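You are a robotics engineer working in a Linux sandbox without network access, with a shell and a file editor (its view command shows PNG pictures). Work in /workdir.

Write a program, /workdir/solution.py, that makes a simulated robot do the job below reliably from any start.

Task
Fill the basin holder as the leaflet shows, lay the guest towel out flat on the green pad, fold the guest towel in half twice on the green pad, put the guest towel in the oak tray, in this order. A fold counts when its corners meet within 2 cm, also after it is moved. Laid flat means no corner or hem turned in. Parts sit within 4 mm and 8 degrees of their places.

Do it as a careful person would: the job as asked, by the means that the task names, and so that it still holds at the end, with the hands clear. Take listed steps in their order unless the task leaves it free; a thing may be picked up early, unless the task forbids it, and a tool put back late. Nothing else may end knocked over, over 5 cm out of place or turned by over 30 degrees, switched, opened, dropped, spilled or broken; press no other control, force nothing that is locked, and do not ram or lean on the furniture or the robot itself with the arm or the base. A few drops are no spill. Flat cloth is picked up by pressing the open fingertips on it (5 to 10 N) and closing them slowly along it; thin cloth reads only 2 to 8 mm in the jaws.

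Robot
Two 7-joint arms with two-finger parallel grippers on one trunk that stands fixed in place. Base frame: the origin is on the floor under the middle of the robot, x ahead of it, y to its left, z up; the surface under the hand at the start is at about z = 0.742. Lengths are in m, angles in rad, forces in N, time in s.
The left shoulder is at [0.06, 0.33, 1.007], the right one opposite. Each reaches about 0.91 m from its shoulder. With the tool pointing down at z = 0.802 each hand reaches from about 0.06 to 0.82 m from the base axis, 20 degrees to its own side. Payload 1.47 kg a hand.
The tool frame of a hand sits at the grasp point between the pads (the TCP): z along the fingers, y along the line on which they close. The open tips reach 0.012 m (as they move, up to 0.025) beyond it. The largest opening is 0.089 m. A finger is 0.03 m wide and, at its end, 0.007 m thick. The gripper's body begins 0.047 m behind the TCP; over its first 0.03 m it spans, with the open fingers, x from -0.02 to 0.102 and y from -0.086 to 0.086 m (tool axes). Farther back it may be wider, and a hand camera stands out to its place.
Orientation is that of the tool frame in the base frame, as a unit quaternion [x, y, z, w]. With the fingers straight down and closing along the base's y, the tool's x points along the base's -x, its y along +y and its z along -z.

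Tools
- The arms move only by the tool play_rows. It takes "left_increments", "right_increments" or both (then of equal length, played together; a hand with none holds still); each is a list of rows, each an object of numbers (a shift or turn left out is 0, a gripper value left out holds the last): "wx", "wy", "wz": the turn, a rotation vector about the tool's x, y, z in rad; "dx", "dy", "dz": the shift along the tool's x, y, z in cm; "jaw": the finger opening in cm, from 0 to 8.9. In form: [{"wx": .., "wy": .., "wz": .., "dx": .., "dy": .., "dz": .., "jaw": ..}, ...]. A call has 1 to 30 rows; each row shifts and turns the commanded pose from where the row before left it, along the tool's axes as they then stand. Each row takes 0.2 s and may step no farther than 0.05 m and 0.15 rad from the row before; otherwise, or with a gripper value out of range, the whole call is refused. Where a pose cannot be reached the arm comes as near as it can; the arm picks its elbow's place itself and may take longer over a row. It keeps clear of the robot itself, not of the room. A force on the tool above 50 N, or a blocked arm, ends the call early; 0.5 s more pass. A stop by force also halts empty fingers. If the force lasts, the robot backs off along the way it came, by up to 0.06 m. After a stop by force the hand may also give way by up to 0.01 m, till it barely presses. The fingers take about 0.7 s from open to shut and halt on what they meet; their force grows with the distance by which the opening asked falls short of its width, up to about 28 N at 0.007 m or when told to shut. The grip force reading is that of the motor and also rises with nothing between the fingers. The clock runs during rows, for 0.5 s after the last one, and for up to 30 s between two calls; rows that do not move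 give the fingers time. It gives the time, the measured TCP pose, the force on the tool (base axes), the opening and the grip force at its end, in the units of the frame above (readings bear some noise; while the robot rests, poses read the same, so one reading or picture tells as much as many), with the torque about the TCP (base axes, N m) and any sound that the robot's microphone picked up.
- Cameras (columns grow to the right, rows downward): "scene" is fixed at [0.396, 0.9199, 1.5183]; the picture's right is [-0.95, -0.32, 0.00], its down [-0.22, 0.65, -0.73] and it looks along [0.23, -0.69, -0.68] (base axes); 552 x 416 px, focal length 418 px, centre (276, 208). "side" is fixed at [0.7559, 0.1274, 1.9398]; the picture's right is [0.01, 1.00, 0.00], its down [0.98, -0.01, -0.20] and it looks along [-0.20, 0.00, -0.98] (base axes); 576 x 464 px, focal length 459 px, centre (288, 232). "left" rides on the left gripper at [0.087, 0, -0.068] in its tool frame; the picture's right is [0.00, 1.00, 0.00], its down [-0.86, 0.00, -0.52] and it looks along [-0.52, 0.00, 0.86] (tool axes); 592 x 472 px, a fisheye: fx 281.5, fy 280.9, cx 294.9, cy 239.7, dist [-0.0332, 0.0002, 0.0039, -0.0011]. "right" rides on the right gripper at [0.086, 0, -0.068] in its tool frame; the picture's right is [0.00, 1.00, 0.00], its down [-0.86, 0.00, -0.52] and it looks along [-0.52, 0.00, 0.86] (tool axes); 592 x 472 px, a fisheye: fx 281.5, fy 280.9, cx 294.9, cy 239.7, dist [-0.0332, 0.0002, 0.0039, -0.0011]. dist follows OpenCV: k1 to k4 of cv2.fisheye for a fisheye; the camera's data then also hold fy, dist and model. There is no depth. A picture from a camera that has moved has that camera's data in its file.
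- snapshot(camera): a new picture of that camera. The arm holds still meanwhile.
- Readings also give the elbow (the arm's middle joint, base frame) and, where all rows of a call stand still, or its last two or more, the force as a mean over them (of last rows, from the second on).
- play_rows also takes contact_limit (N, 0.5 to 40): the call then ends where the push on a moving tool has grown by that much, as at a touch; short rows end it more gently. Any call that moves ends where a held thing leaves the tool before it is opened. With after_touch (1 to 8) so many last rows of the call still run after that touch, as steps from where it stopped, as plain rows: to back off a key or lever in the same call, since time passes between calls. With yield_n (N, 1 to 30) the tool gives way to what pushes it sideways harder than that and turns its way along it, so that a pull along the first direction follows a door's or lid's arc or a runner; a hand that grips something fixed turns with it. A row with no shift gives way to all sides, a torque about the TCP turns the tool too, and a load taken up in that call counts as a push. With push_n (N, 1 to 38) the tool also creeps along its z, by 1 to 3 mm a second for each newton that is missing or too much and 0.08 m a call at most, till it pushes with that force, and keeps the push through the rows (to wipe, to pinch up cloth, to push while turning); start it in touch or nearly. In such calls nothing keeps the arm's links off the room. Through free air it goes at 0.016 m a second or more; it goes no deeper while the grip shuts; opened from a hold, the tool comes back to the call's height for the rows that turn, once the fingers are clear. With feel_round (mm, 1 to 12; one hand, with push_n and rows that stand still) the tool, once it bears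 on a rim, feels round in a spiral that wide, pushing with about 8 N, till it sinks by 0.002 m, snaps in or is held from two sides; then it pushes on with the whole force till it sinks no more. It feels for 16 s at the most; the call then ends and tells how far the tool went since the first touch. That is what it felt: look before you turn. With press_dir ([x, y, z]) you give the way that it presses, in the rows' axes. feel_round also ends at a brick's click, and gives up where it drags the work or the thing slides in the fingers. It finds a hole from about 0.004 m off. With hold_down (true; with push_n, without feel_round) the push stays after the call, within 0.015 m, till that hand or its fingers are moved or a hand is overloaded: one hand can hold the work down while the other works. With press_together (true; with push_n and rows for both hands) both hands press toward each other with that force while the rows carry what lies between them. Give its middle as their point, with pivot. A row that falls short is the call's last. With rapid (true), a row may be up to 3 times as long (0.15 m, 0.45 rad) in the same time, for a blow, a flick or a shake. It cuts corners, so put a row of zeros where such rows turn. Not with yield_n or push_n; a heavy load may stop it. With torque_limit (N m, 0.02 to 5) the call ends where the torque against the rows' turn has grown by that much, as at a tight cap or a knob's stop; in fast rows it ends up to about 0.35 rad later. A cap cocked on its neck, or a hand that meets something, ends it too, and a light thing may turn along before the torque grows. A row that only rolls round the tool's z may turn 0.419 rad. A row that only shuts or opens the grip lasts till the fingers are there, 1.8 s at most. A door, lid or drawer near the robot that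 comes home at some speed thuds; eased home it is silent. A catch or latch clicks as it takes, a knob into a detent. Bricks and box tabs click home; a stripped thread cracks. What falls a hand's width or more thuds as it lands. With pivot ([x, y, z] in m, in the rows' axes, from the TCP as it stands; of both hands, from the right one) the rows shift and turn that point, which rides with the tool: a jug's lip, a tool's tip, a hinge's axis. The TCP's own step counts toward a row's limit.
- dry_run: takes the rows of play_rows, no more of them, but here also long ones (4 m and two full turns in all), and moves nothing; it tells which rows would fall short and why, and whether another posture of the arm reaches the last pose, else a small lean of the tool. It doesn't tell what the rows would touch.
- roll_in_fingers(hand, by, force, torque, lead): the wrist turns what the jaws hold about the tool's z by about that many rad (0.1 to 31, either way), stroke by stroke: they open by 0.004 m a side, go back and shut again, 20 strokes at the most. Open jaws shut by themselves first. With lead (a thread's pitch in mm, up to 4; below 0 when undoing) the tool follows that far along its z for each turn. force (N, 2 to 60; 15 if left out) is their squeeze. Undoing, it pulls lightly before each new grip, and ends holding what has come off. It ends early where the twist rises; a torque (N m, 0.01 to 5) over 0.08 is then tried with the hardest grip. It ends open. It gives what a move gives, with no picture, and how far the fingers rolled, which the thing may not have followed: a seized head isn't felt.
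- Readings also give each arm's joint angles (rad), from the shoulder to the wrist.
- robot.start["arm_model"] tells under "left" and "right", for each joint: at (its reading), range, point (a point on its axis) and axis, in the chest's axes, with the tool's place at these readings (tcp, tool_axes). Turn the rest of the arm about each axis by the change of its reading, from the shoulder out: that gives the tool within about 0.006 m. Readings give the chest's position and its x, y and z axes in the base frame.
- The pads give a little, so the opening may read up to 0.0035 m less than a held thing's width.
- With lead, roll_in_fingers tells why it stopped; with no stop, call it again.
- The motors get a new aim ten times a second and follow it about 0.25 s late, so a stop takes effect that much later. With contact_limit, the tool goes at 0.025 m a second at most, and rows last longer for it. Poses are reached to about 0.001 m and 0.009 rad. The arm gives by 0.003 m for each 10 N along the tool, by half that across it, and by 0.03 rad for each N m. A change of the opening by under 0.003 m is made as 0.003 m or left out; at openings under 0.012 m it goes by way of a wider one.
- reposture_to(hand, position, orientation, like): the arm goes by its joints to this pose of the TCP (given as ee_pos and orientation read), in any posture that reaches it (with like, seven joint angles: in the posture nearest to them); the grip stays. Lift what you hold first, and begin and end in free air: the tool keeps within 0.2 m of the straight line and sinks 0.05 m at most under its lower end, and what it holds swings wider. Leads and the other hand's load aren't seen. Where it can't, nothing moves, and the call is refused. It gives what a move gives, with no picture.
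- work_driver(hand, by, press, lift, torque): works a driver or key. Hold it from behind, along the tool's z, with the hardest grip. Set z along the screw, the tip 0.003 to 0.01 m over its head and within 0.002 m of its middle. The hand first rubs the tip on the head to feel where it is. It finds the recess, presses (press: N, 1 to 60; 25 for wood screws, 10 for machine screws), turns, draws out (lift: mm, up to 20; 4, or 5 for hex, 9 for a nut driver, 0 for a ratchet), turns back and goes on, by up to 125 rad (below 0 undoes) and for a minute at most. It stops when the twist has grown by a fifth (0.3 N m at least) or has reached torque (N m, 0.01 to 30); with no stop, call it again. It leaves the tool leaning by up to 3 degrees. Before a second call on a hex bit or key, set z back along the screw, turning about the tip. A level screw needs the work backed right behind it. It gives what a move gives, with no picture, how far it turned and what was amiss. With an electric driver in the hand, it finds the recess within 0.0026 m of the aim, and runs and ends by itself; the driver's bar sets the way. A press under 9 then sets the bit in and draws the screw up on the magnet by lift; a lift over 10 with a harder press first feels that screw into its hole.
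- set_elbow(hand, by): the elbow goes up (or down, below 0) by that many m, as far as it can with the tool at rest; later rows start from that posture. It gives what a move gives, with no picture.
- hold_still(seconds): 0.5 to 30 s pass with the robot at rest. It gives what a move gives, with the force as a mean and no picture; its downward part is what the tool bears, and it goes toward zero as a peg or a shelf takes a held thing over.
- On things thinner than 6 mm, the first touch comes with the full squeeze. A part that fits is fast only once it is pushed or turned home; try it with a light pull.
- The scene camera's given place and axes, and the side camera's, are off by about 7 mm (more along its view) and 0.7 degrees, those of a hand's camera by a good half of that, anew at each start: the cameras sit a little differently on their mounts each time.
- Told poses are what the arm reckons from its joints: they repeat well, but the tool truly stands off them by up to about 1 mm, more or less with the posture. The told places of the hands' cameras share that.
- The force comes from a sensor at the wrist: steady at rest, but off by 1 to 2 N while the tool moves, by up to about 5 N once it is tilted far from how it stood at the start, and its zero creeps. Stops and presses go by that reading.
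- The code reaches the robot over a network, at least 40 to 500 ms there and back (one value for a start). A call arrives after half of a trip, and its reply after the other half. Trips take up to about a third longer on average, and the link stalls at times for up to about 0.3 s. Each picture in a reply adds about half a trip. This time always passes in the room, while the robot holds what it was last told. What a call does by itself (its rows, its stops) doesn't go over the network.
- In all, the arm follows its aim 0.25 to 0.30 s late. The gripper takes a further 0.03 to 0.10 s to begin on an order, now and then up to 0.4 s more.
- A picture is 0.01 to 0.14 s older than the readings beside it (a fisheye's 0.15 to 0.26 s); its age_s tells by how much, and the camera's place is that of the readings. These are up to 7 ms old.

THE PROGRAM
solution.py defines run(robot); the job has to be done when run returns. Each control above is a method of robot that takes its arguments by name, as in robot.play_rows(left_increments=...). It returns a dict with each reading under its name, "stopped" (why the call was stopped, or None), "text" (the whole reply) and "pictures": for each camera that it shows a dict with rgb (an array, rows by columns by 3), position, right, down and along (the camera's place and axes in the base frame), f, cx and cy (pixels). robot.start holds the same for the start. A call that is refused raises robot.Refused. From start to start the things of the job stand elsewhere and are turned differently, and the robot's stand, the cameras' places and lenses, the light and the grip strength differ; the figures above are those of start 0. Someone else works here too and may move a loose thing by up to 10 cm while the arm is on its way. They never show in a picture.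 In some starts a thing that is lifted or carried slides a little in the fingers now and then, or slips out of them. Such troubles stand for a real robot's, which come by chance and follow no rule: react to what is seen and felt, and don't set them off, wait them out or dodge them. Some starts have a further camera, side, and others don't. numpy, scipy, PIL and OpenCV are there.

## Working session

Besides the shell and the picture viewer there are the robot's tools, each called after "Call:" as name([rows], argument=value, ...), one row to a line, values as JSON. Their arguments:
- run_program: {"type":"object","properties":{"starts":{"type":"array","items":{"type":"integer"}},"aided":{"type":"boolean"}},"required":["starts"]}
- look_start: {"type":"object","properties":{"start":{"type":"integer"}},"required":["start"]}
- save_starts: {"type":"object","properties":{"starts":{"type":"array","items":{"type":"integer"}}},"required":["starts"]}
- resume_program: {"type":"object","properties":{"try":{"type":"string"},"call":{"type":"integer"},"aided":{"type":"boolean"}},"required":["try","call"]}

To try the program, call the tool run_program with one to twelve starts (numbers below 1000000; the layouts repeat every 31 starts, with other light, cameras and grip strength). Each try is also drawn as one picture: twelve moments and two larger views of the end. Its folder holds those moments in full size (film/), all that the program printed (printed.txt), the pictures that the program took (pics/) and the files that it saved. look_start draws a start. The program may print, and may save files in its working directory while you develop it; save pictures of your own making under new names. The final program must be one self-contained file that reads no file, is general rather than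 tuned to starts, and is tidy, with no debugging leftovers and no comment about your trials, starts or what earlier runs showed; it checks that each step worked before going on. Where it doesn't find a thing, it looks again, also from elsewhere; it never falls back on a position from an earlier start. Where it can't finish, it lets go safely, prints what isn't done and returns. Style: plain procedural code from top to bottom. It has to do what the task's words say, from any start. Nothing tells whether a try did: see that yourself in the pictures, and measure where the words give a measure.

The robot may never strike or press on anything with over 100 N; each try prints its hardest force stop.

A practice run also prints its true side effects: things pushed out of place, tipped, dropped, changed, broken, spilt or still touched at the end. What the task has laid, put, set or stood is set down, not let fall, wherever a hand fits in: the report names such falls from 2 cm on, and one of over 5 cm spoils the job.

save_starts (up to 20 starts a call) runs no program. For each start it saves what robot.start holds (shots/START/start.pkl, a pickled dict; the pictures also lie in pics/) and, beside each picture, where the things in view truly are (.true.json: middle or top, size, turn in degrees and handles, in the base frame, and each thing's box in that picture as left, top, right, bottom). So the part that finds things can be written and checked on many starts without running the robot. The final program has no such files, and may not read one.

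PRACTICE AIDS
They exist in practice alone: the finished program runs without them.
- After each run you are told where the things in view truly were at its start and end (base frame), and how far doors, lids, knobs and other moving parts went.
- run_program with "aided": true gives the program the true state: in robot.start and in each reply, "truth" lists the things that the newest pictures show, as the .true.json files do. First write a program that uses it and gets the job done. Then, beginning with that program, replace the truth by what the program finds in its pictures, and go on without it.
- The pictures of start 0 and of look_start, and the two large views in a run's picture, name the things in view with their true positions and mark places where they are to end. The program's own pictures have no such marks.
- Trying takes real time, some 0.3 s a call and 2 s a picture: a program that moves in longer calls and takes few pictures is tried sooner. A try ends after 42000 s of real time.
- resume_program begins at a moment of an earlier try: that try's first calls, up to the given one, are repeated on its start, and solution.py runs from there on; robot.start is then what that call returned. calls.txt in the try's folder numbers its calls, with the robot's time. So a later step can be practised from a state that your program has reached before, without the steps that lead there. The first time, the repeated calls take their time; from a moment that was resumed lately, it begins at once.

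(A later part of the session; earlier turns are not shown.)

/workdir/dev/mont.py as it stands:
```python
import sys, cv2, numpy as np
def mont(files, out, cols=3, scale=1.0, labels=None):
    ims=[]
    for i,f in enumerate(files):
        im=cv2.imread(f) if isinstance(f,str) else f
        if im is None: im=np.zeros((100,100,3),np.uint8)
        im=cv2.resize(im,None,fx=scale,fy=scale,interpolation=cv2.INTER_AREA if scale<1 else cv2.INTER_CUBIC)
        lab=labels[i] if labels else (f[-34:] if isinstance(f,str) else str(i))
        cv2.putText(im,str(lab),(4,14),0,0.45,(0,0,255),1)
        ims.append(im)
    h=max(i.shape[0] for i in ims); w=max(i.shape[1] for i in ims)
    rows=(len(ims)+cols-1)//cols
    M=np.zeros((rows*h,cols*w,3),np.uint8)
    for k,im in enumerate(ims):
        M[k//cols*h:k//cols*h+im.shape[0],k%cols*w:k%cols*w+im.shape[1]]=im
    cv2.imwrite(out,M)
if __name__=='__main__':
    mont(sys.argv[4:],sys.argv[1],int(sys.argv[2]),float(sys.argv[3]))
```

View /workdir/v/m1.png

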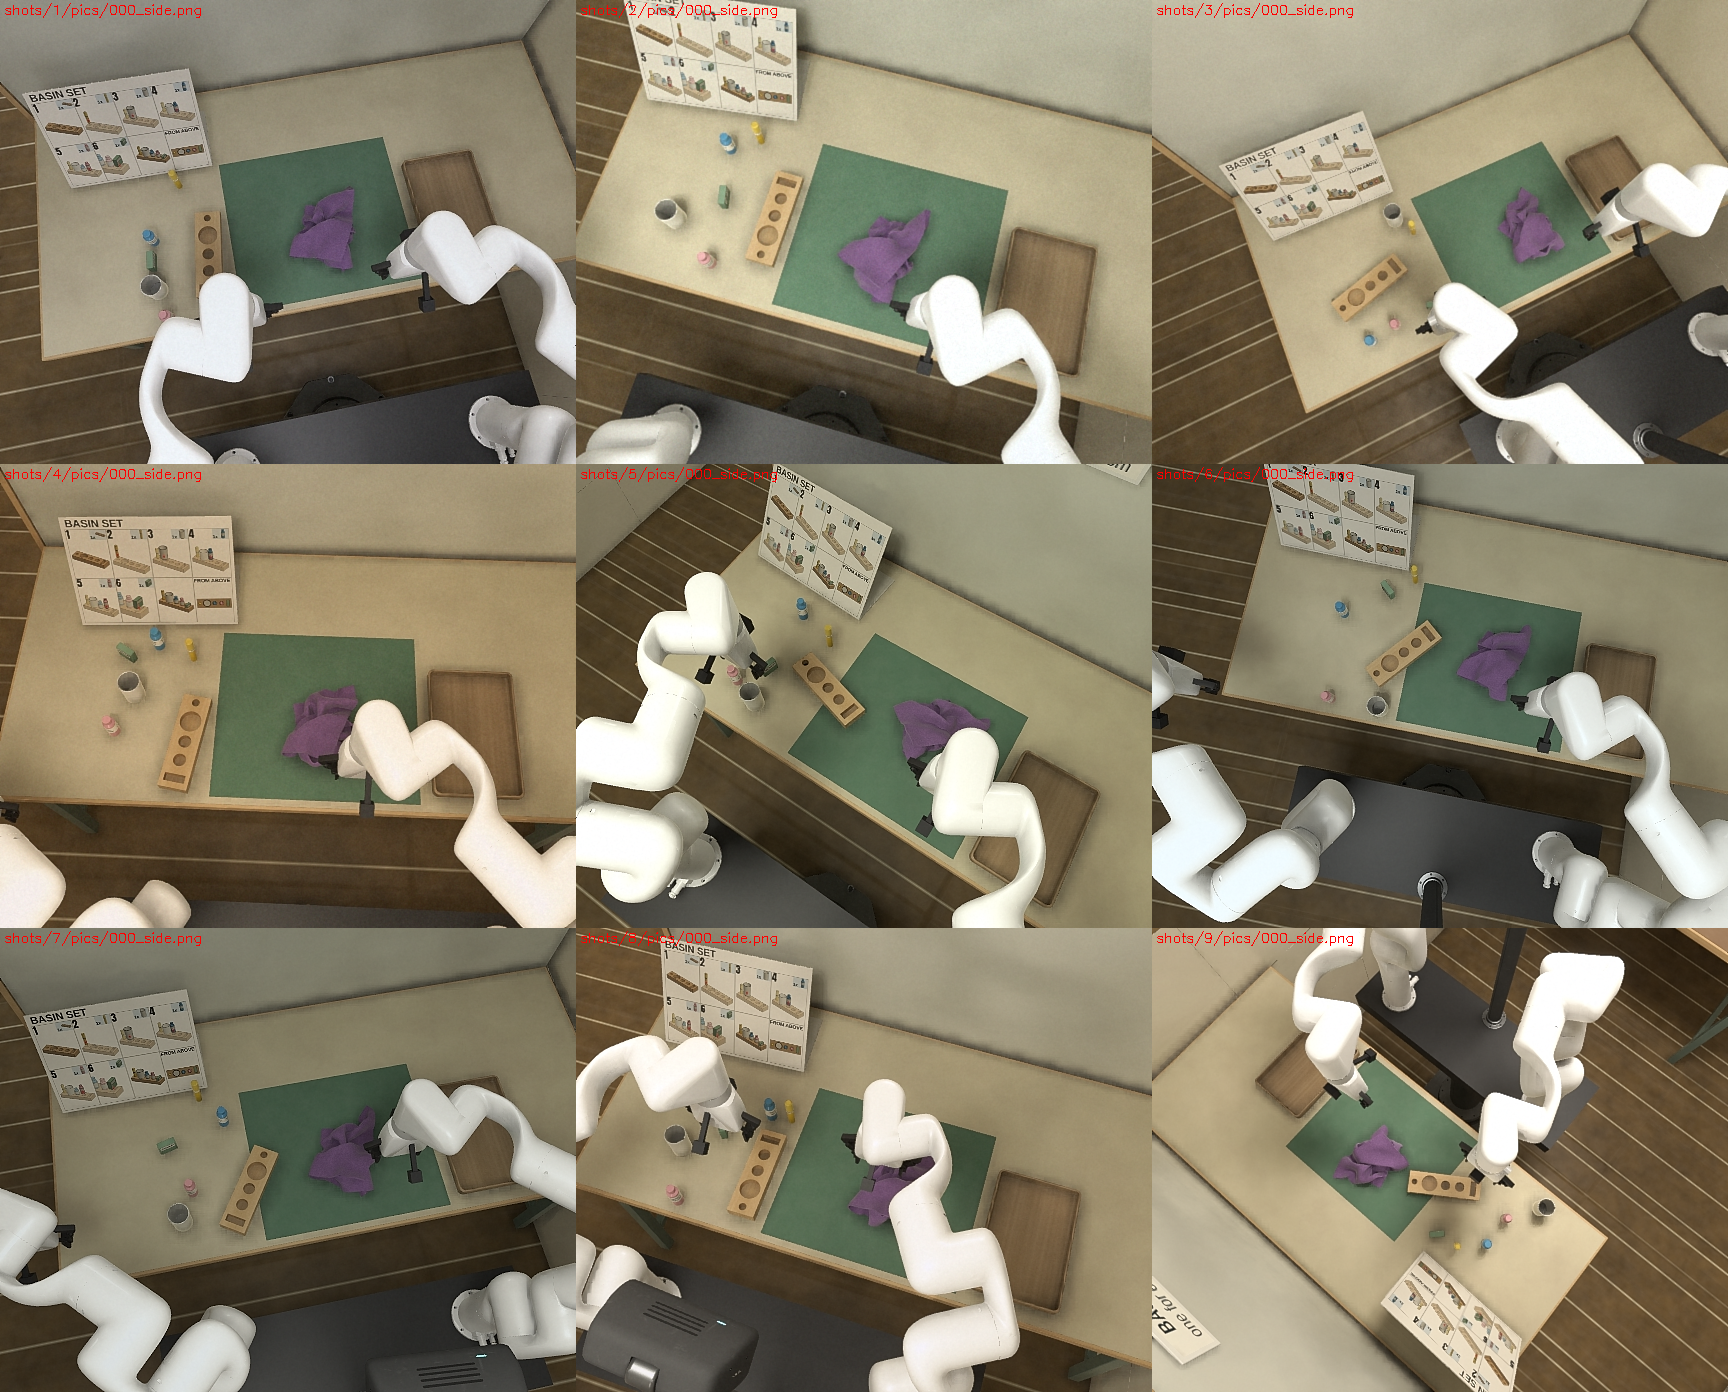

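```bash
cd /workdir; cat > dev/tab.py <<'E'
import json,glob,pickle,numpy as np
for s in range(40):
    T={}
    for f in glob.glob(f'shots/{s}/pics/*.true.json'):
        for t in json.load(open(f))['things']: T[t['name']]=t
    d=pickle.load(open(f'shots/{s}/start.pkl','rb'))
    o=f'{s:2d} '
    for n in ['basin holder','toothbrush tube','tooth beaker','mouthwash bottle','hand cream bottle','wrapped soap','green pad','oak tray']:
        t=T.get(n)
        if t is None: o+=' ---';continue
        c=t.get('centre',t.get('top'))
        o+=f"|{c[0]:.2f} {c[1]:.2f}"+(f" {t['yaw']:4.0f}" if n in('basin holder','wrapped soap') else '')
    print(o,T['basin holder']['foot_top_z'],T['basin holder']['tilt'],np.round(d['left_ee_pos'],2),np.round(d['right_ee_pos'],2), np.round(d['chest position'],3), set(T)-{'basin holder','toothbrush tube','tooth beaker','mouthwash bottle','hand cream bottle','wrapped soap','green pad','oak tray','guest towel','towel tray'})
E
python3 dev/tab.py; python3 - <<'E'
import pickle,numpy as np
for s in range(0,40,2):
    d=pickle.load(open(f'/workdir/shots/{s}/start.pkl','rb'))
    print(s,d['left_orientation'],d['right_orientation'],d['left_joint angles'],d['right_joint angles'],[ (k,v['rgb'].shape[:2],v['f']) for k,v in d['pictures'].items()])
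E
```

```text
 0 |0.52 0.32   -7|0.69 0.48|0.39 0.45|0.70 0.38|0.62 0.58|0.48 0.55  132|0.58 0.05|0.54 -0.34 [0.74, 0.773] 2 [0.39 0.38 1.08] [ 0.46 -0.05  1.02] [-0.    -0.     1.007] set()
 1 |0.63 0.32  174|0.86 0.38|0.56 0.47|0.70 0.47|0.48 0.45|0.64 0.48   85|0.68 0.00|0.64 -0.39 [0.74, 0.77] 0 [0.4  0.23 1.06] [ 0.44 -0.13  1.02] [0.    0.    1.007] set()
 2 |0.61 0.26   -1|0.81 0.37|0.55 0.51|0.77 0.44|0.46 0.39|0.63 0.40  103|0.63 -0.05|0.59 -0.44 [0.74, 0.77] 0 [0.32 0.64 1.06] [ 0.43 -0.16  1.  ] [-0.    -0.     1.007] set()
 3 |0.63 0.54  -75|0.74 0.34|0.81 0.38|0.48 0.60|0.49 0.51|0.49 0.38  156|0.63 0.05|0.59 -0.34 [0.74, 0.77] 0 [0.42 0.37 1.02] [ 0.46 -0.07  1.03] [0.    0.    1.007] set()
 4 |0.53 0.32  171|0.77 0.33|0.66 0.47|0.81 0.42|0.56 0.51|0.77 0.50  149|0.63 0.00 --- [0.74, 0.77] 0 [0.29 0.66 0.99] [ 0.38 -0.08  1.07] [-0.     0.     1.007] set()
 5 |0.61 0.32 -107|0.74 0.40|0.47 0.47|0.79 0.53|0.50 0.56|0.58 0.50 -104|0.63 0.05|0.59 -0.34 [0.74, 0.774] 1 [0.48 0.44 1.02] [ 0.45 -0.09  1.05] [-0.     0.     1.007] set()
 6 |0.56 0.22  -41|0.80 0.23|0.38 0.26|0.65 0.43|0.38 0.41|0.75 0.31  -42|0.58 -0.05|0.54 -0.44 [0.74, 0.773] 1 [0.33 0.63 1.09] [ 0.43 -0.16  1.03] [0.    0.    1.007] set()
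 7 |0.50 0.17  147|0.81 0.27|0.45 0.36|0.72 0.21|0.52 0.33|0.67 0.38 -166|0.58 -0.10|0.54 -0.49 [0.74, 0.773] 1 [0.35 0.61 1.09] [ 0.43 -0.17  1.02] [0.    0.    1.007] set()
 8 |0.45 0.22    0|0.63 0.19|0.46 0.44|0.63 0.25|0.32 0.39|0.55 0.36  -64|0.53 -0.10 --- [0.74, 0.77] 0 [0.41 0.22 1.08] [ 0.45 -0.11  1.04] [0.    0.    1.007] set()
 9 |0.50 0.26  123|0.62 0.42|0.35 0.56|0.56 0.49|0.45 0.49|0.64 0.35   43 ---|0.49 -0.39 [0.74, 0.774] 1 [0.42 0.33 1.02] [ 0.49 -0.08  1.03] [0.    0.    1.007] set()
10 |0.44 0.31   -3|0.51 0.46|0.83 0.20|0.45 0.44|0.64 0.36|0.72 0.32  157|0.53 0.00|0.49 -0.39 [0.74, 0.77] 0 [0.31 0.64 1.05] [ 0.44 -0.15  1.  ] [-0.    -0.     1.007] set()
11 |0.50 0.35 -174|0.72 0.49|0.52 0.51|0.62 0.54|0.45 0.50|0.67 0.34   22|0.58 0.05 --- [0.74, 0.77] 0 [0.26 0.68 1.02] [ 0.52 -0.01  1.06] [ 0.    -0.     1.007] set()
12 |0.55 0.24  132|0.69 0.26|0.48 0.47|0.77 0.44|0.61 0.45|0.79 0.30 -175|0.63 -0.05 --- [0.74, 0.773] 1 [0.55 0.32 1.01] [ 0.44 -0.15  1.06] [-0.    -0.     1.007] set()
13 |0.56 0.43 -172|0.71 0.55|0.81 0.38|0.42 0.55|0.59 0.56|0.64 0.54  164|0.63 0.10|0.59 -0.29 [0.74, 0.77] 0 [0.43 0.42 1.06] [ 0.46 -0.01  1.07] [ 0.    -0.     1.007] set()
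14 |0.52 0.28   17|0.60 0.43|0.44 0.40|0.72 0.47|0.55 0.45|0.75 0.35  179|0.63 0.00|0.59 -0.39 [0.74, 0.773] 1 [0.3  0.65 1.09] [ 0.54 -0.06  1.03] [-0.    -0.     1.007] set()
15 |0.62 0.39    2|0.69 0.47|0.58 0.53|0.80 0.49|0.44 0.44|0.70 0.57   36|0.63 0.05|0.59 -0.34 [0.74, 0.77] 0 [0.45 0.42 1.06] [ 0.46 -0.04  1.04] [ 0.    -0.     1.007] set()
16 |0.49 0.38  169|0.74 0.30|0.52 0.53|0.66 0.33|0.70 0.45|0.73 0.38   84|0.58 0.00|0.54 -0.39 [0.74, 0.77] 0 [0.4  0.35 1.07] [ 0.46 -0.08  1.04] [0.    0.    1.007] set()
17 |0.41 0.46  -82|0.64 0.41|0.52 0.44|0.66 0.35|0.53 0.53|0.63 0.48   -8 --- --- [0.74, 0.77] 0 [0.41 0.4  1.07] [0.46 0.   1.06] [-0.    -0.     1.007] set()
18 |0.59 0.26   12|0.77 0.25|0.64 0.41|0.92 0.13|0.49 0.40|0.83 0.31  -28|0.63 -0.05|0.59 -0.44 [0.74, 0.772] 1 [0.32 0.63 1.06] [ 0.43 -0.17  1.03] [-0.    -0.     1.007] set()
19 |0.63 0.42   95|0.67 0.21|0.46 0.41|0.78 0.23|0.62 0.20|0.72 0.23  175|0.63 -0.10 --- [0.74, 0.77] 0 [0.33 0.63 1.03] [ 0.44 -0.13  1.06] [-0.     0.     1.007] set()
20 |0.60 0.32   15|0.64 0.45|0.69 0.59|0.52 0.60|0.56 0.47|0.71 0.48  104|0.68 0.05|0.64 -0.34 [0.74, 0.773] 2 [0.28 0.67 0.99] [ 0.46 -0.06  0.99] [ 0.    -0.     1.007] set()
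21 |0.49 0.32    3|0.66 0.26|0.39 0.42|0.64 0.47|0.57 0.40|0.70 0.41 -143|0.58 -0.05 --- [0.74, 0.77] 0 [0.39 0.26 1.09] [ 0.38 -0.1   1.09] [ 0.    -0.     1.007] set()
22 |0.55 0.23  152|0.66 0.41|0.37 0.33|0.59 0.39|0.46 0.38|0.73 0.33   58|0.58 -0.05|0.54 -0.44 [0.74, 0.773] 1 [0.32 0.63 1.03] [ 0.43 -0.18  1.02] [-0.    -0.     1.007] set()
23 |0.74 0.21 -122|0.76 0.41|0.52 0.33|0.62 0.43|0.52 0.42|0.68 0.39 -154|0.68 -0.05|0.64 -0.44 [0.74, 0.774] 1 [0.33 0.62 1.09] [ 0.44 -0.15  1.  ] [ 0.    -0.     1.007] set()
24 |0.37 0.20  -84|0.62 0.29|0.41 0.40|0.62 0.23|0.47 0.28|0.69 0.29  -60|0.53 -0.10|0.49 -0.49 [0.74, 0.773] 1 [0.35 0.61 1.03] [ 0.44 -0.14  1.  ] [-0.    -0.     1.007] set()
25 |0.49 0.24   -1|0.57 0.31|0.37 0.42|0.67 0.23|0.41 0.32|0.80 0.10  -52|0.53 -0.10 --- [0.74, 0.77] 0 [0.34 0.62 1.05] [ 0.37 -0.14  1.08] [-0.     0.     1.007] set()
26 |0.58 0.26    4|0.69 0.35|0.61 0.44|0.77 0.25|0.60 0.35|0.83 0.37   86|0.68 -0.05|0.64 -0.44 [0.74, 0.77] 0 [0.44 0.26 1.09] [ 0.43 -0.16  1.  ] [ 0.    -0.     1.007] set()
27 |0.45 0.27    0|0.53 0.36|0.48 0.45|0.70 0.39|0.72 0.33|0.67 0.46   20|0.53 0.00 --- [0.74, 0.773] 2 [0.3  0.65 1.09] [ 0.38 -0.1   1.09] [-0.    -0.     1.007] set()
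28 |0.59 0.26    3|0.77 0.38|0.60 0.39|0.69 0.52|0.40 0.45|0.51 0.43  -77|0.63 0.00|0.59 -0.39 [0.74, 0.773] 2 [0.43 0.28 1.02] [ 0.44 -0.14  1.01] [0.    0.    1.007] set()
29 |0.51 0.28    2|0.66 0.36|0.56 0.42|0.76 0.26|0.46 0.44|0.67 0.27  -57|0.58 -0.05|0.54 -0.44 [0.74, 0.77] 0 [0.31 0.64 1.07] [ 0.44 -0.14  0.99] [0.    0.    1.007] set()
30 |0.60 0.27  -83|0.73 0.41|0.48 0.48|0.72 0.46|0.44 0.33|0.72 0.35  -58|0.63 0.00|0.59 -0.39 [0.74, 0.774] 1 [0.3  0.65 1.06] [ 0.44 -0.15  1.02] [ 0.    -0.     1.007] set()
31 |0.52 0.32   -7|0.69 0.48|0.39 0.45|0.70 0.38|0.62 0.58|0.48 0.55  132|0.58 0.05 --- [0.74, 0.773] 2 [0.48 0.45 1.09] [ 0.39 -0.07  1.09] [0.    0.    1.007] set()
32 |0.63 0.32  174|0.86 0.38|0.56 0.47|0.70 0.47|0.47 0.45|0.64 0.48   85|0.68 0.00|0.64 -0.39 [0.74, 0.77] 0 [0.44 0.35 1.08] [ 0.45 -0.09  0.99] [0.    0.    1.007] set()
33 |0.61 0.26   -1|0.81 0.37|0.55 0.51|0.77 0.44|0.46 0.39|0.63 0.40  103|0.63 -0.05 --- [0.74, 0.77] 0 [0.44 0.28 1.03] [ 0.45 -0.1   1.04] [ 0.    -0.     1.007] set()
34 |0.63 0.54  -75|0.74 0.35|0.81 0.38|0.48 0.60|0.49 0.52|0.49 0.38  156|0.63 0.05|0.59 -0.34 [0.74, 0.77] 0 [0.26 0.68 1.02] [ 0.46 -0.05  1.  ] [-0.    -0.     1.007] set()
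35 |0.53 0.32  171|0.77 0.33|0.66 0.47|0.81 0.42|0.56 0.51|0.77 0.50  149|0.63 0.00 --- [0.74, 0.77] 0 [0.29 0.66 1.09] [ 0.38 -0.11  1.09] [0.    0.    1.007] set()
36 |0.61 0.32 -107|0.74 0.40|0.47 0.47|0.79 0.53|0.50 0.56|0.58 0.50 -104|0.63 0.05|0.59 -0.34 [0.74, 0.774] 1 [0.27 0.67 1.05] [ 0.45 -0.1   1.05] [ 0.    -0.     1.007] set()
37 |0.56 0.22  -41|0.80 0.23|0.38 0.26|0.65 0.43|0.38 0.41|0.75 0.31  -42|0.58 -0.05 --- [0.74, 0.773] 1 [0.33 0.63 1.07] [ 0.44 -0.13  1.06] [-0.    -0.     1.007] set()
38 |0.50 0.17  147|0.81 0.27|0.45 0.36|0.72 0.21|0.52 0.33|0.67 0.38 -166|0.58 -0.10 --- [0.74, 0.773] 1 [0.35 0.61 1.01] [ 0.43 -0.16  1.05] [ 0.    -0.     1.007] set()
39 |0.45 0.22    0|0.63 0.19|0.46 0.44|0.63 0.25|0.32 0.39|0.55 0.36  -64|0.53 -0.10 --- [0.74, 0.77] 0 [0.48 0.28 1.  ] [ 0.38 -0.1   1.09] [0.    0.    1.007] {'basin set leaflet'}
0 [0.0, 1.0, 0.0, 0.0] [-0.001, 1.0, 0.0, 0.0] [-0.965, -0.599, 0.581, 2.143, 0.314, 1.52, 2.656] [0.524, 0.038, 0.089, 1.855, -0.003, 1.246, -2.527] [('scene', (416, 552), 418.4), ('right', (472, 592), 281.5), ('left', (472, 592), 281.5), ('side', (464, 576), 458.9)]
2 [-0.003, 1.0, 0.0, 0.001] [0.001, 1.0, 0.001, -0.001] [-0.272, -0.312, -0.517, 2.061, -0.155, 1.354, 2.41] [1.452, -0.363, -0.908, 2.166, -0.3, 1.222, -2.456] [('scene', (416, 552), 421.1), ('right', (472, 592), 281.5), ('left', (472, 592), 281.5), ('side', (464, 576), 512.9)]
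4 [-0.001, 1.0, 0.001, 0.0] [0.0, 1.0, 0.0, 0.0] [-0.997, -0.243, 0.035, 2.239, 0.009, 1.143, 2.178] [0.768, -0.243, -0.098, 2.009, -0.024, 1.375, -2.464] [('scene', (416, 552), 571.5), ('right', (472, 592), 281.5), ('left', (472, 592), 281.5), ('side', (464, 576), 637.4)]
6 [0.001, 1.0, -0.001, 0.0] [0.0, 1.0, 0.0, -0.001] [-0.983, -0.262, 0.124, 1.946, 0.033, 1.457, 2.271] [1.447, -0.393, -0.876, 2.101, -0.309, 1.314, -2.45] [('scene', (416, 552), 332.5), ('right', (472, 592), 281.5), ('left', (472, 592), 281.5), ('side', (464, 576), 422.9)]
8 [0.0, 1.0, 0.001, 0.001] [0.0, 1.0, 0.0, 0.0] [1.473, -0.67, -0.817, 2.061, -0.471, 1.576, -2.368] [0.524, -0.106, -0.009, 1.948, 0.0, 1.3, -2.625] [('scene', (416, 552), 393.0), ('right', (472, 592), 281.5), ('left', (472, 592), 281.5), ('side', (464, 576), 637.4)]
10 [-0.001, 1.0, 0.0, 0.0] [0.0, 1.0, 0.0, 0.0] [-0.335, -0.305, -0.487, 2.075, -0.145, 1.34, 2.374] [1.456, -0.319, -0.904, 2.135, -0.265, 1.218, -2.471] [('scene', (416, 552), 395.9), ('right', (472, 592), 281.5), ('left', (472, 592), 281.5), ('side', (464, 576), 637.4)]
12 [-0.001, 1.0, -0.001, 0.001] [-0.001, 1.0, 0.0, 0.002] [1.885, -0.775, -1.433, 1.803, -0.768, 1.497, -2.564] [1.499, -0.382, -0.885, 1.983, -0.298, 1.414, -2.443] [('scene', (416, 552), 368.6), ('right', (472, 592), 281.5), ('left', (472, 592), 281.5), ('side', (464, 576), 497.8)]
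14 [0.0, 1.0, 0.0, -0.001] [0.0, 1.0, 0.0, 0.0] [-0.304, -0.307, -0.524, 1.941, -0.154, 1.47, 2.351] [0.002, 0.267, 0.595, 1.562, -0.152, 1.36, -2.529] [('scene', (416, 552), 413.5), ('right', (472, 592), 281.5), ('left', (472, 592), 281.5), ('side', (464, 576), 502.9)]
16 [-0.001, 1.0, 0.001, -0.001] [-0.001, 1.0, -0.001, -0.001] [1.028, -0.723, -0.752, 2.142, -0.471, 1.576, -2.724] [0.497, -0.03, 0.07, 1.85, 0.003, 1.323, -2.576] [('scene', (416, 552), 437.6), ('right', (472, 592), 281.5), ('left', (472, 592), 281.5), ('side', (464, 576), 470.4)]
18 [0.0, 1.0, -0.001, 0.001] [-0.002, 1.0, -0.001, 0.0] [-0.188, -0.325, -0.571, 2.051, -0.176, 1.372, 2.44] [1.44, -0.422, -0.866, 2.101, -0.328, 1.337, -2.445] [('scene', (416, 552), 571.5), ('right', (472, 592), 281.5), ('left', (472, 592), 281.5), ('side', (464, 576), 430.1)]
20 [0.0, 1.0, 0.0, 0.0] [-0.002, 1.0, 0.0, 0.001] [-1.201, -0.246, 0.187, 2.238, 0.051, 1.147, 2.101] [0.506, 0.033, 0.096, 1.939, -0.005, 1.169, -2.541] [('scene', (416, 552), 468.4), ('right', (472, 592), 281.5), ('left', (472, 592), 281.5), ('side', (464, 576), 404.2)]
22 [0.0, 1.0, 0.0, 0.0] [-0.001, 1.0, 0.0, 0.0] [-0.991, -0.265, 0.126, 2.129, 0.035, 1.276, 2.262] [1.428, -0.469, -0.874, 2.166, -0.367, 1.307, -2.433] [('scene', (416, 552), 376.5), ('right', (472, 592), 281.5), ('left', (472, 592), 281.5), ('side', (464, 576), 453.9)]
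24 [0.0, 1.0, 0.0, 0.001] [0.001, 1.0, 0.0, 0.0] [-0.935, -0.267, 0.14, 2.129, 0.038, 1.276, 2.33] [0.922, -0.175, -0.428, 2.129, -0.077, 1.173, -2.611] [('scene', (416, 552), 477.4), ('right', (472, 592), 281.5), ('left', (472, 592), 281.5), ('side', (464, 576), 410.9)]
26 [-0.001, 1.0, 0.0, 0.0] [-0.001, 1.0, 0.0, 0.0] [1.098, -0.438, -0.726, 1.986, -0.286, 1.497, -2.698] [1.45, -0.374, -0.902, 2.161, -0.309, 1.234, -2.454] [('scene', (416, 552), 478.5), ('right', (472, 592), 281.5), ('left', (472, 592), 281.5), ('side', (464, 576), 637.4)]
28 [-0.001, 1.0, 0.0, 0.0] [0.0, 1.0, -0.001, 0.0] [0.522, -0.398, -0.333, 2.244, -0.133, 1.276, -2.889] [1.021, -0.188, -0.511, 2.082, -0.098, 1.227, -2.592] [('scene', (416, 552), 394.8), ('right', (472, 592), 281.5), ('left', (472, 592), 281.5), ('side', (464, 576), 356.8)]
30 [0.0, 1.0, 0.0, 0.0] [0.0, 1.0, 0.0, 0.0] [-0.503, -0.286, -0.36, 2.053, -0.101, 1.358, 2.314] [1.454, -0.318, -0.887, 2.079, -0.255, 1.278, -2.473] [('scene', (416, 552), 323.3), ('right', (472, 592), 281.5), ('left', (472, 592), 281.5), ('side', (464, 576), 424.8)]
32 [0.0, 1.0, -0.001, 0.001] [0.0, 1.0, 0.0, 0.0] [-1.073, -0.506, 0.784, 2.032, 0.353, 1.489, 2.754] [0.447, -0.038, 0.101, 2.025, 0.003, 1.155, -2.595] [('scene', (416, 552), 563.8), ('right', (472, 592), 281.5), ('left', (472, 592), 281.5), ('side', (464, 576), 557.4)]
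34 [0.0, 1.0, 0.0, 0.0] [-0.001, 1.0, 0.0, 0.0] [-1.073, -0.262, 0.024, 2.154, 0.007, 1.248, 2.089] [0.473, 0.052, 0.148, 1.89, -0.009, 1.201, -2.519] [('scene', (416, 552), 388.5), ('right', (472, 592), 281.5), ('left', (472, 592), 281.5), ('side', (464, 576), 474.2)]
36 [0.001, 1.0, 0.0, 0.0] [-0.001, 1.0, 0.0, 0.0] [-1.405, -0.284, 0.342, 2.082, 0.096, 1.328, 2.042] [0.456, -0.086, 0.073, 1.897, 0.007, 1.328, -2.616] [('scene', (416, 552), 428.2), ('right', (472, 592), 281.5), ('left', (472, 592), 281.5), ('side', (464, 576), 465.0)]
38 [0.0, 1.0, 0.0, 0.0] [-0.001, 1.0, 0.002, 0.001] [-0.705, -0.257, -0.054, 2.183, -0.014, 1.215, 2.389] [1.496, -0.415, -0.894, 2.04, -0.325, 1.377, -2.433] [('scene', (416, 552), 384.1), ('right', (472, 592), 281.5), ('left', (472, 592), 281.5), ('side', (464, 576), 386.7)]
```

```bash
cd /workdir; cat > solution.py <<'E'
import numpy as np, time, pickle
from scipy.spatial.transform import Rotation as Rot

def pose(r,h): return np.array(r[h+'_ee_pos'],float), Rot.from_quat(r[h+'_orientation']).as_matrix()
def down(yaw,pitch=0):
    return Rot.from_euler('z',yaw).as_matrix()@Rot.from_euler('y',-pitch).as_matrix()@np.diag([-1.,1,-1])
def rows_to(p0,R0,p1,R1,step=0.04,jaw=None):
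    rv=Rot.from_matrix(R0.T@R1).as_rotvec()
    n=int(max(1,np.ceil(np.linalg.norm(p1-p0)/step),np.ceil(np.linalg.norm(rv)/0.13)))
    rows=[];R=R0
    for i in range(n):
        d=R.T@(p1-p0)/n*100
        w=rv/n
        row=dict(dx=d[0],dy=d[1],dz=d[2],wx=w[0],wy=w[1],wz=w[2])
        if jaw is not None: row['jaw']=jaw
        rows.append({k:float(v) for k,v in row.items()})
        R=R@Rot.from_rotvec(w).as_matrix()
    return rows
def run(robot):
    r=robot.start
    print([m for m in dir(robot) if not m.startswith('__')])
    def go(h,p,R,**k):
        nonlocal r
        p0,R0=pose(r,h)
        t=time.time()
        r=robot.play_rows(**{h+'_increments':rows_to(p0,R0,np.array(p),R)},**k)
        print(time.time()-t,list(r.keys()),list(r.get('pictures',{}).keys()));print(r['text'])
    def snap(c):
        t=time.time()
        s=robot.snapshot(camera=c)
        print('snap',time.time()-t,list(s.keys()),s['text'][:300])
    go('left',[0.72,0.5,1.0],down(0,0.35))
    snap('left')
    go('left',[0.82,0.45,0.97],down(0,0.3))
    snap('left')
    go('left',[0.80,0.60,0.97],down(0,0.3))
    snap('left')
    go('left',[0.55,0.45,0.95],down(0,-0.3))
    snap('left')
    go('left',[0.55,0.35,0.88],down(-0.2,-0.3))
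    snap('left')
    go('right',[0.58,0.0,0.92],down(0,-0.5))
    snap('right')
    go('right',[0.52,0.0,0.85],down(0,0))
    snap('right')
    print(robot.dry_run(right_increments=[dict(dx=-60)]))
    print(robot.dry_run(right_increments=[dict(dx=-6)]))
E
```

```text
(no output)
```

Call:
run_program(starts=[0], aided=true)

```text
start 0: the program ran to its end; ended at 19 s after 16 calls; force stops 0; side effects: none; picture: runs/003_start0/film.png
truly, at the start (base frame, m): basin holder middle [0.518, 0.32, 0.757], turned -7.0 degrees; toothbrush tube middle [0.695, 0.483, 0.79], turned -123.0 degrees; tooth beaker middle [0.389, 0.453, 0.783], turned 157.0 degrees; mouthwash bottle middle [0.704, 0.383, 0.782], turned -61.0 degrees; hand cream bottle middle [0.625, 0.579, 0.782], turned -63.0 degrees; wrapped soap middle [0.485, 0.554, 0.762], turned 132.0 degrees; guest towel middle [0.539, -0.01, 0.763], its own corners [[0.43, 0.007, 0.745], [0.505, -0.079, 0.746], [0.63, -0.158, 0.748], [0.448, 0.001, 0.804]], 26% lying open; green pad top [0.578, 0.05, 0.742], turned -90.0 degrees; towel tray top [0.538, -0.34, 0.746], turned -90.0 degrees; oak tray middle [0.538, -0.34, 0.754], turned -90.0 degrees
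truly, at the end (base frame, m): basin holder middle [0.518, 0.32, 0.757], turned -7.0 degrees; toothbrush tube middle [0.695, 0.483, 0.79], turned -123.0 degrees; tooth beaker middle [0.389, 0.453, 0.783], turned 157.0 degrees; mouthwash bottle middle [0.704, 0.383, 0.782], turned -61.0 degrees; hand cream bottle middle [0.625, 0.579, 0.782], turned -63.0 degrees; wrapped soap middle [0.485, 0.554, 0.762], turned 132.0 degrees; guest towel middle [0.539, -0.01, 0.763], its own corners [[0.43, 0.007, 0.745], [0.505, -0.079, 0.746], [0.63, -0.158, 0.748], [0.448, 0.001, 0.804]], 26% lying open; green pad top [0.578, 0.05, 0.742], turned -90.0 degrees; towel tray top [0.538, -0.34, 0.746], turned -90.0 degrees; oak tray middle [0.538, -0.34, 0.754], turned -90.0 degrees; basin set leaflet middle [0.916, 0.454, 0.873], turned -88.0 degrees
 [0.539, -0.01, 0.763], 'corners': [[0.424, 0.002, 0.757], [0.63, -0.158, 0.748], [0.645, -0.011, 0.745], [0.54, 0.113, 0.757]], 'top_z': 0.805, 'own_corners': [[0.43, 0.007, 0.745], [0.505, -0.079, 0.746], [0.63, -0.158, 0.748], [0.448, 0.001, 0.804]], 'lies_open': 0.26}, {'name': 'green pad', 'top': [0.578, 0.05, 0.742], 'size': [0.5, 0.44], 'yaw': -90.0}, {'name': 'towel tray', 'top': [0.538, -0.34, 0.746], 'size': [0.203, 0.318], 'yaw': -90.0}, {'name': 'oak tray', 'centre': [0.538, -0.34, 0.754], 'size': [0.215, 0.33, 0.028], 'yaw': -90.0, 'tilt': 0, 'foot_top_z': [0.74, 0.768]}, {'name': 'basin set leaflet', 'centre': [0.916, 0.454, 0.873], 'size': [0.42, 0.193, 0.265], 'yaw': -88.0, 'tilt': 0, 'foot_top_z': [0.74, 1.005]}], 'pictures': {}}
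{'stopped': None, 'text': 'every row is in reach', 'every row is in reach': '', 'truth': [{'name': 'basin holder', 'centre': [0.518, 0.32, 0.757], 'size': [0.243, 0.072, 0.03], 'yaw': -7.0, 'tilt': 2, 'foot_top_z': [0.74, 0.773]}, {'name': 'toothbrush tube', 'centre': [0.695, 0.483, 0.79], 'size': [0.02, 0.02, 0.1], 'yaw': -123.0, 'tilt': 0, 'foot_top_z': [0.74, 0.84]}, {'name': 'tooth beaker', 'centre': [0.389, 0.453, 0.783], 'size': [0.056, 0.055, 0.085], 'yaw': 157.0, 'tilt': 0, 'foot_top_z': [0.74, 0.825]}, {'name': 'mouthwash bottle', 'centre': [0.704, 0.383, 0.782], 'size': [0.03, 0.03, 0.083], 'yaw': -61.0, 'tilt': 0, 'foot_top_z': [0.74, 0.823]}, {'name': 'hand cream bottle', 'centre': [0.625, 0.579, 0.782], 'size': [0.03, 0.03, 0.083], 'yaw': -63.0, 'tilt': 0, 'foot_top_z': [0.74, 0.823]}, {'name': 'wrapped soap', 'centre': [0.485, 0.554, 0.762], 'size': [0.018, 0.05, 0.045], 'yaw': 132.0, 'tilt': 0, 'foot_top_z': [0.74, 0.785]}, {'name': 'guest towel', 'centre': [0.539, -0.01, 0.763], 'corners': [[0.424, 0.002, 0.757], [0.63, -0.158, 0.748], [0.645, -0.011, 0.745], [0.54, 0.113, 0.757]], 'top_z': 0.805, 'own_corners': [[0.43, 0.007, 0.745], [0.505, -0.079, 0.746], [0.63, -0.158, 0.748], [0.448, 0.001, 0.804]], 'lies_open': 0.26}, {'name': 'green pad', 'top': [0.578, 0.05, 0.742], 'size': [0.5, 0.44], 'yaw': -90.0}, {'name': 'towel tray', 'top': [0.538, -0.34, 0.746], 'size': [0.203, 0.318], 'yaw': -90.0}, {'name': 'oak tray', 'centre': [0.538, -0.34, 0.754], 'size': [0.215, 0.33, 0.028], 'yaw': -90.0, 'tilt': 0, 'foot_top_z': [0.74, 0.768]}, {'name': 'basin set leaflet', 'centre': [0.916, 0.454, 0.873], 'size': [0.42, 0.193, 0.265], 'yaw': -88.0, 'tilt': 0, 'foot_top_z': [0.74, 1.005]}], 'pictures': {}}
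```

```bash
cd /workdir; ls runs/003_start0 runs/003_start0/*/; cat runs/003_start0/calls.txt; cut -c1-420 runs/003_start0/printed.txt | head -70
```

```text
runs/003_start0:
calls.txt
film
film.png
pics
printed.txt
solution.py

runs/003_start0/film/:
00_0s.png
01_0s.png
02_5s.png
03_5s.png
04_5s.png
05_10s.png
06_10s.png
07_17s.png
08_17s.png
09_17s.png
10_19s.png
11_19s.png

runs/003_start0/pics/:
000_left.json
000_left.png
000_right.json
000_right.png
000_scene.json
000_scene.png
000_side.json
000_side.png
002_left.json
002_left.png
004_left.json
004_left.png
007_left.json
007_left.png
009_left.json
009_left.png
012_left.json
012_left.png
014_right.json
014_right.png
017_right.json
017_right.png
1 2.5 s play_rows
2 2.9 s snapshot
3 4.7 s play_rows
4 5.0 s snapshot
5 6.7 s play_rows
6 7.0 s snapshot
7 9.7 s play_rows
8 10.1 s snapshot
9 12.0 s play_rows
10 12.3 s snapshot
11 14.7 s play_rows
12 15.0 s snapshot
13 17.2 s play_rows
14 17.5 s snapshot
15 18.1 s dry_run
16 18.4 s dry_run
['Refused', '_answer', '_n', 'start']
6.226209878921509 ['stopped', 'text', 'time', 'left_ee_pos', 'left_orientation', 'left_force', 'left_moment', 'left_opening', 'left_grasp_force', 'left_joint angles', 'left_elbow', 'right_ee_pos', 'right_orientation', 'right_force', 'right_moment', 'right_opening', 'right_grasp_force', 'right_joint angles', 'right_elbow', "left joints allow a turn about the tool's z of", 'chest position', 'chest axes', 'truth', 'pict
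time: 2.5
left_ee_pos: [0.7203, 0.5001, 1.0011]
left_orientation: [0.0, 0.985, -0.002, 0.171]
left_force: [-0.1, 0.0, 0.9]
left_moment: [0.0, 0.01, 0.01]
left_opening: 0.0887
left_grasp_force: 0.0
left_joint angles: [-0.789, 0.571, 0.698, 1.408, -0.339, 0.951, 3.06]
left_elbow: [0.2189, 0.443, 1.232]
right_ee_pos: [0.4601, -0.0485, 1.0155]
right_orientation: [-0.001, 1.0, 0.0, 0.0]
right_force: [-0.1, 0.0, 0.1]
right_moment: [0.0, 0.0, 0.0]
right_opening: 0.0887
right_grasp_force: 0.1
right_joint angles: [0.525, 0.038, 0.091, 1.855, -0.003, 1.246, -2.527]
right_elbow: [0.1129, -0.2939, 1.2981]
left joints allow a turn about the tool's z of: [6.283, 0.0]
chest position: [-0.0002, -0.0002, 1.0071]
chest axes: [[1.0, 0.0, 0.0001], [0.0, 1.0, 0.0001], [-0.0001, -0.0001, 1.0]]
snap 2.493744134902954 ['stopped', 'text', 'taken', 'truth', 'pictures'] taken
4.271779537200928 ['stopped', 'text', 'time', 'left_ee_pos', 'left_orientation', 'left_force', 'left_moment', 'left_opening', 'left_grasp_force', 'left_joint angles', 'left_elbow', 'right_ee_pos', 'right_orientation', 'right_force', 'right_moment', 'right_opening', 'right_grasp_force', 'right_joint angles', 'right_elbow', "left joints allow a turn about the tool's z of", 'chest position', 'chest axes', 'truth', 'pict
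time: 4.7
left_ee_pos: [0.8202, 0.4499, 0.972]
left_orientation: [-0.002, 0.988, 0.003, 0.154]
left_force: [-0.6, 0.1, 1.6]
left_moment: [-0.02, -0.03, -0.01]
left_opening: 0.0887
left_grasp_force: 0.1
left_joint angles: [-0.265, 1.063, 0.349, 0.524, -0.279, 1.272, 3.049]
left_elbow: [0.335, 0.3859, 1.106]
right_ee_pos: [0.4602, -0.0486, 1.0154]
right_orientation: [-0.001, 1.0, 0.0, 0.0]
right_force: [-0.2, 0.5, 0.2]
right_moment: [-0.06, -0.02, 0.01]
right_opening: 0.0887
right_grasp_force: 0.1
right_joint angles: [0.525, 0.04, 0.091, 1.855, -0.003, 1.246, -2.527]
right_elbow: [0.1129, -0.2939, 1.2981]
left joints allow a turn about the tool's z of: [6.109, 0.0]
chest position: [-0.0002, -0.0003, 1.0071]
chest axes: [[1.0, -0.0001, 0.0001], [0.0001, 1.0, 0.0001], [-0.0001, -0.0001, 1.0]]
snap 2.271021842956543 ['stopped', 'text', 'taken', 'truth', 'pictures'] taken
5.8915722370147705 ['stopped', 'text', 'time', 'left_ee_pos', 'left_orientation', 'left_force', 'left_moment', 'left_opening', 'left_grasp_force', 'left_joint angles', 'left_elbow', 'left hand out of reach, approached as far as the arm can', 'right_ee_pos', 'right_orientation', 'right_force', 'right_moment', 'right_opening', 'right_grasp_force', 'right_joint angles', 'right_elbow', "left joints allow a turn about the
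time: 6.7
left_ee_pos: [0.8123, 0.4967, 0.9683]
left_orientation: [0.0, 0.988, 0.003, 0.154]
left_force: [0.0, -0.3, 0.4]
left_moment: [0.03, 0.01, 0.01]
left_opening: 0.0887
left_grasp_force: 0.0
left_joint angles: [-0.293, 1.091, 0.232, 0.466, -0.154, 1.29, 2.946]
left_elbow: [0.3351, 0.4, 1.0968]
left hand out of reach, approached as far as the arm can: row 2 (row 2: the arm is stretched; short by 0.028 m and 0.0 rad)
right_ee_pos: [0.4603, -0.0486, 1.0155]
right_orientation: [-0.001, 1.0, 0.0, 0.0]
right_force: [-0.2, 0.2, -0.2]
right_moment: [-0.03, -0.03, 0.0]
right_opening: 0.0887
right_grasp_force: 0.0
right_joint angles: [0.524, 0.04, 0.091, 1.855, -0.003, 1.248, -2.527]
right_elbow: [0.1129, -0.2939, 1.2981]
left joints allow a turn about the tool's z of: [6.109, -0.175]
chest position: [-0.0001, -0.0002, 1.0071]
chest axes: [[1.0, 0.0001, 0.0], [-0.0001, 1.0, 0.0], [0.0, 0.0, 1.0]]
snap 2.289381742477417 ['stopped', 'text', 'taken', 'truth', 'pictures'] taken
6.902732849121094 ['stopped', 'text', 'time', 'left_ee_pos', 'left_orientation', 'left_force', 'left_moment', 'left_opening', 'left_grasp_force', 'left_joint angles', 'left_elbow', 'right_ee_pos', 'right_orientation', 'right_force', 'right_moment', 'right_opening', 'right_grasp_force', 'right_joint angles', 'right_elbow', "left joints allow a turn about the tool's z of", 'chest position', 'chest axes', 'truth', 'pict
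time: 9.7
```

```bash
cd /workdir; python3 dev/mont.py v/m1.png 2 1.6 runs/003_start0/pics/{002_left,004_left,009_left,012_left}.png;python3 dev/mont.py v/m2.png 2 1.6 runs/003_start0/pics/{014_right,017_right}.png; grep -E "snap|hand out|joint|^time" runs/003_start0/printed.txt | cut -c1-200 | tail -32
```

```text
5.8915722370147705 ['stopped', 'text', 'time', 'left_ee_pos', 'left_orientation', 'left_force', 'left_moment', 'left_opening', 'left_grasp_force', 'left_joint angles', 'left_elbow', 'left hand out of 
time: 6.7
left_joint angles: [-0.293, 1.091, 0.232, 0.466, -0.154, 1.29, 2.946]
left hand out of reach, approached as far as the arm can: row 2 (row 2: the arm is stretched; short by 0.028 m and 0.0 rad)
right_joint angles: [0.524, 0.04, 0.091, 1.855, -0.003, 1.248, -2.527]
left joints allow a turn about the tool's z of: [6.109, -0.175]
snap 2.289381742477417 ['stopped', 'text', 'taken', 'truth', 'pictures'] taken
6.902732849121094 ['stopped', 'text', 'time', 'left_ee_pos', 'left_orientation', 'left_force', 'left_moment', 'left_opening', 'left_grasp_force', 'left_joint angles', 'left_elbow', 'right_ee_pos', 'ri
time: 9.7
left_joint angles: [-0.257, 0.37, 0.054, 1.574, -0.075, 1.492, 2.953]
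right_joint angles: [0.524, 0.038, 0.091, 1.855, -0.003, 1.248, -2.527]
left joints allow a turn about the tool's z of: [6.283, -0.175]
snap 2.4384655952453613 ['stopped', 'text', 'taken', 'truth', 'pictures'] taken
4.659268379211426 ['stopped', 'text', 'time', 'left_ee_pos', 'left_orientation', 'left_force', 'left_moment', 'left_opening', 'left_grasp_force', 'left_joint angles', 'left_elbow', 'right_ee_pos', 'ri
time: 12.0
left_joint angles: [-0.157, 0.398, 0.169, 1.749, -0.129, 1.306, 3.007]
right_joint angles: [0.524, 0.038, 0.091, 1.855, -0.003, 1.248, -2.527]
left joints allow a turn about the tool's z of: [6.283, 0.0]
snap 2.048933506011963 ['stopped', 'text', 'taken', 'truth', 'pictures'] taken
5.105112314224243 ['stopped', 'text', 'time', 'left_ee_pos', 'left_orientation', 'left_force', 'left_moment', 'left_opening', 'left_grasp_force', 'left_joint angles', 'left_elbow', 'right_ee_pos', 'ri
time: 14.7
left_joint angles: [-0.159, 0.398, 0.169, 1.751, -0.127, 1.304, 3.005]
right_joint angles: [0.454, 1.107, 0.105, 0.435, 0.133, 1.993, -2.588]
right hand out of reach, approached as far as the arm can: row 5 (row 5: the arm is stretched; short by 0.016 m and 0.052 rad)
right joints allow a turn about the tool's z of: [5.76, -0.524]
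snap 2.0574188232421875 ['stopped', 'text', 'taken', 'truth', 'pictures'] taken
5.863034963607788 ['stopped', 'text', 'time', 'left_ee_pos', 'left_orientation', 'left_force', 'left_moment', 'left_opening', 'left_grasp_force', 'left_joint angles', 'left_elbow', 'right_ee_pos', 'ri
time: 17.2
left_joint angles: [-0.159, 0.396, 0.169, 1.751, -0.127, 1.304, 3.005]
right_joint angles: [0.578, 0.443, 0.051, 1.798, -0.024, 0.899, -2.503]
right joints allow a turn about the tool's z of: [6.109, -0.698]
snap 2.4128808975219727 ['stopped', 'text', 'taken', 'truth', 'pictures'] taken
```

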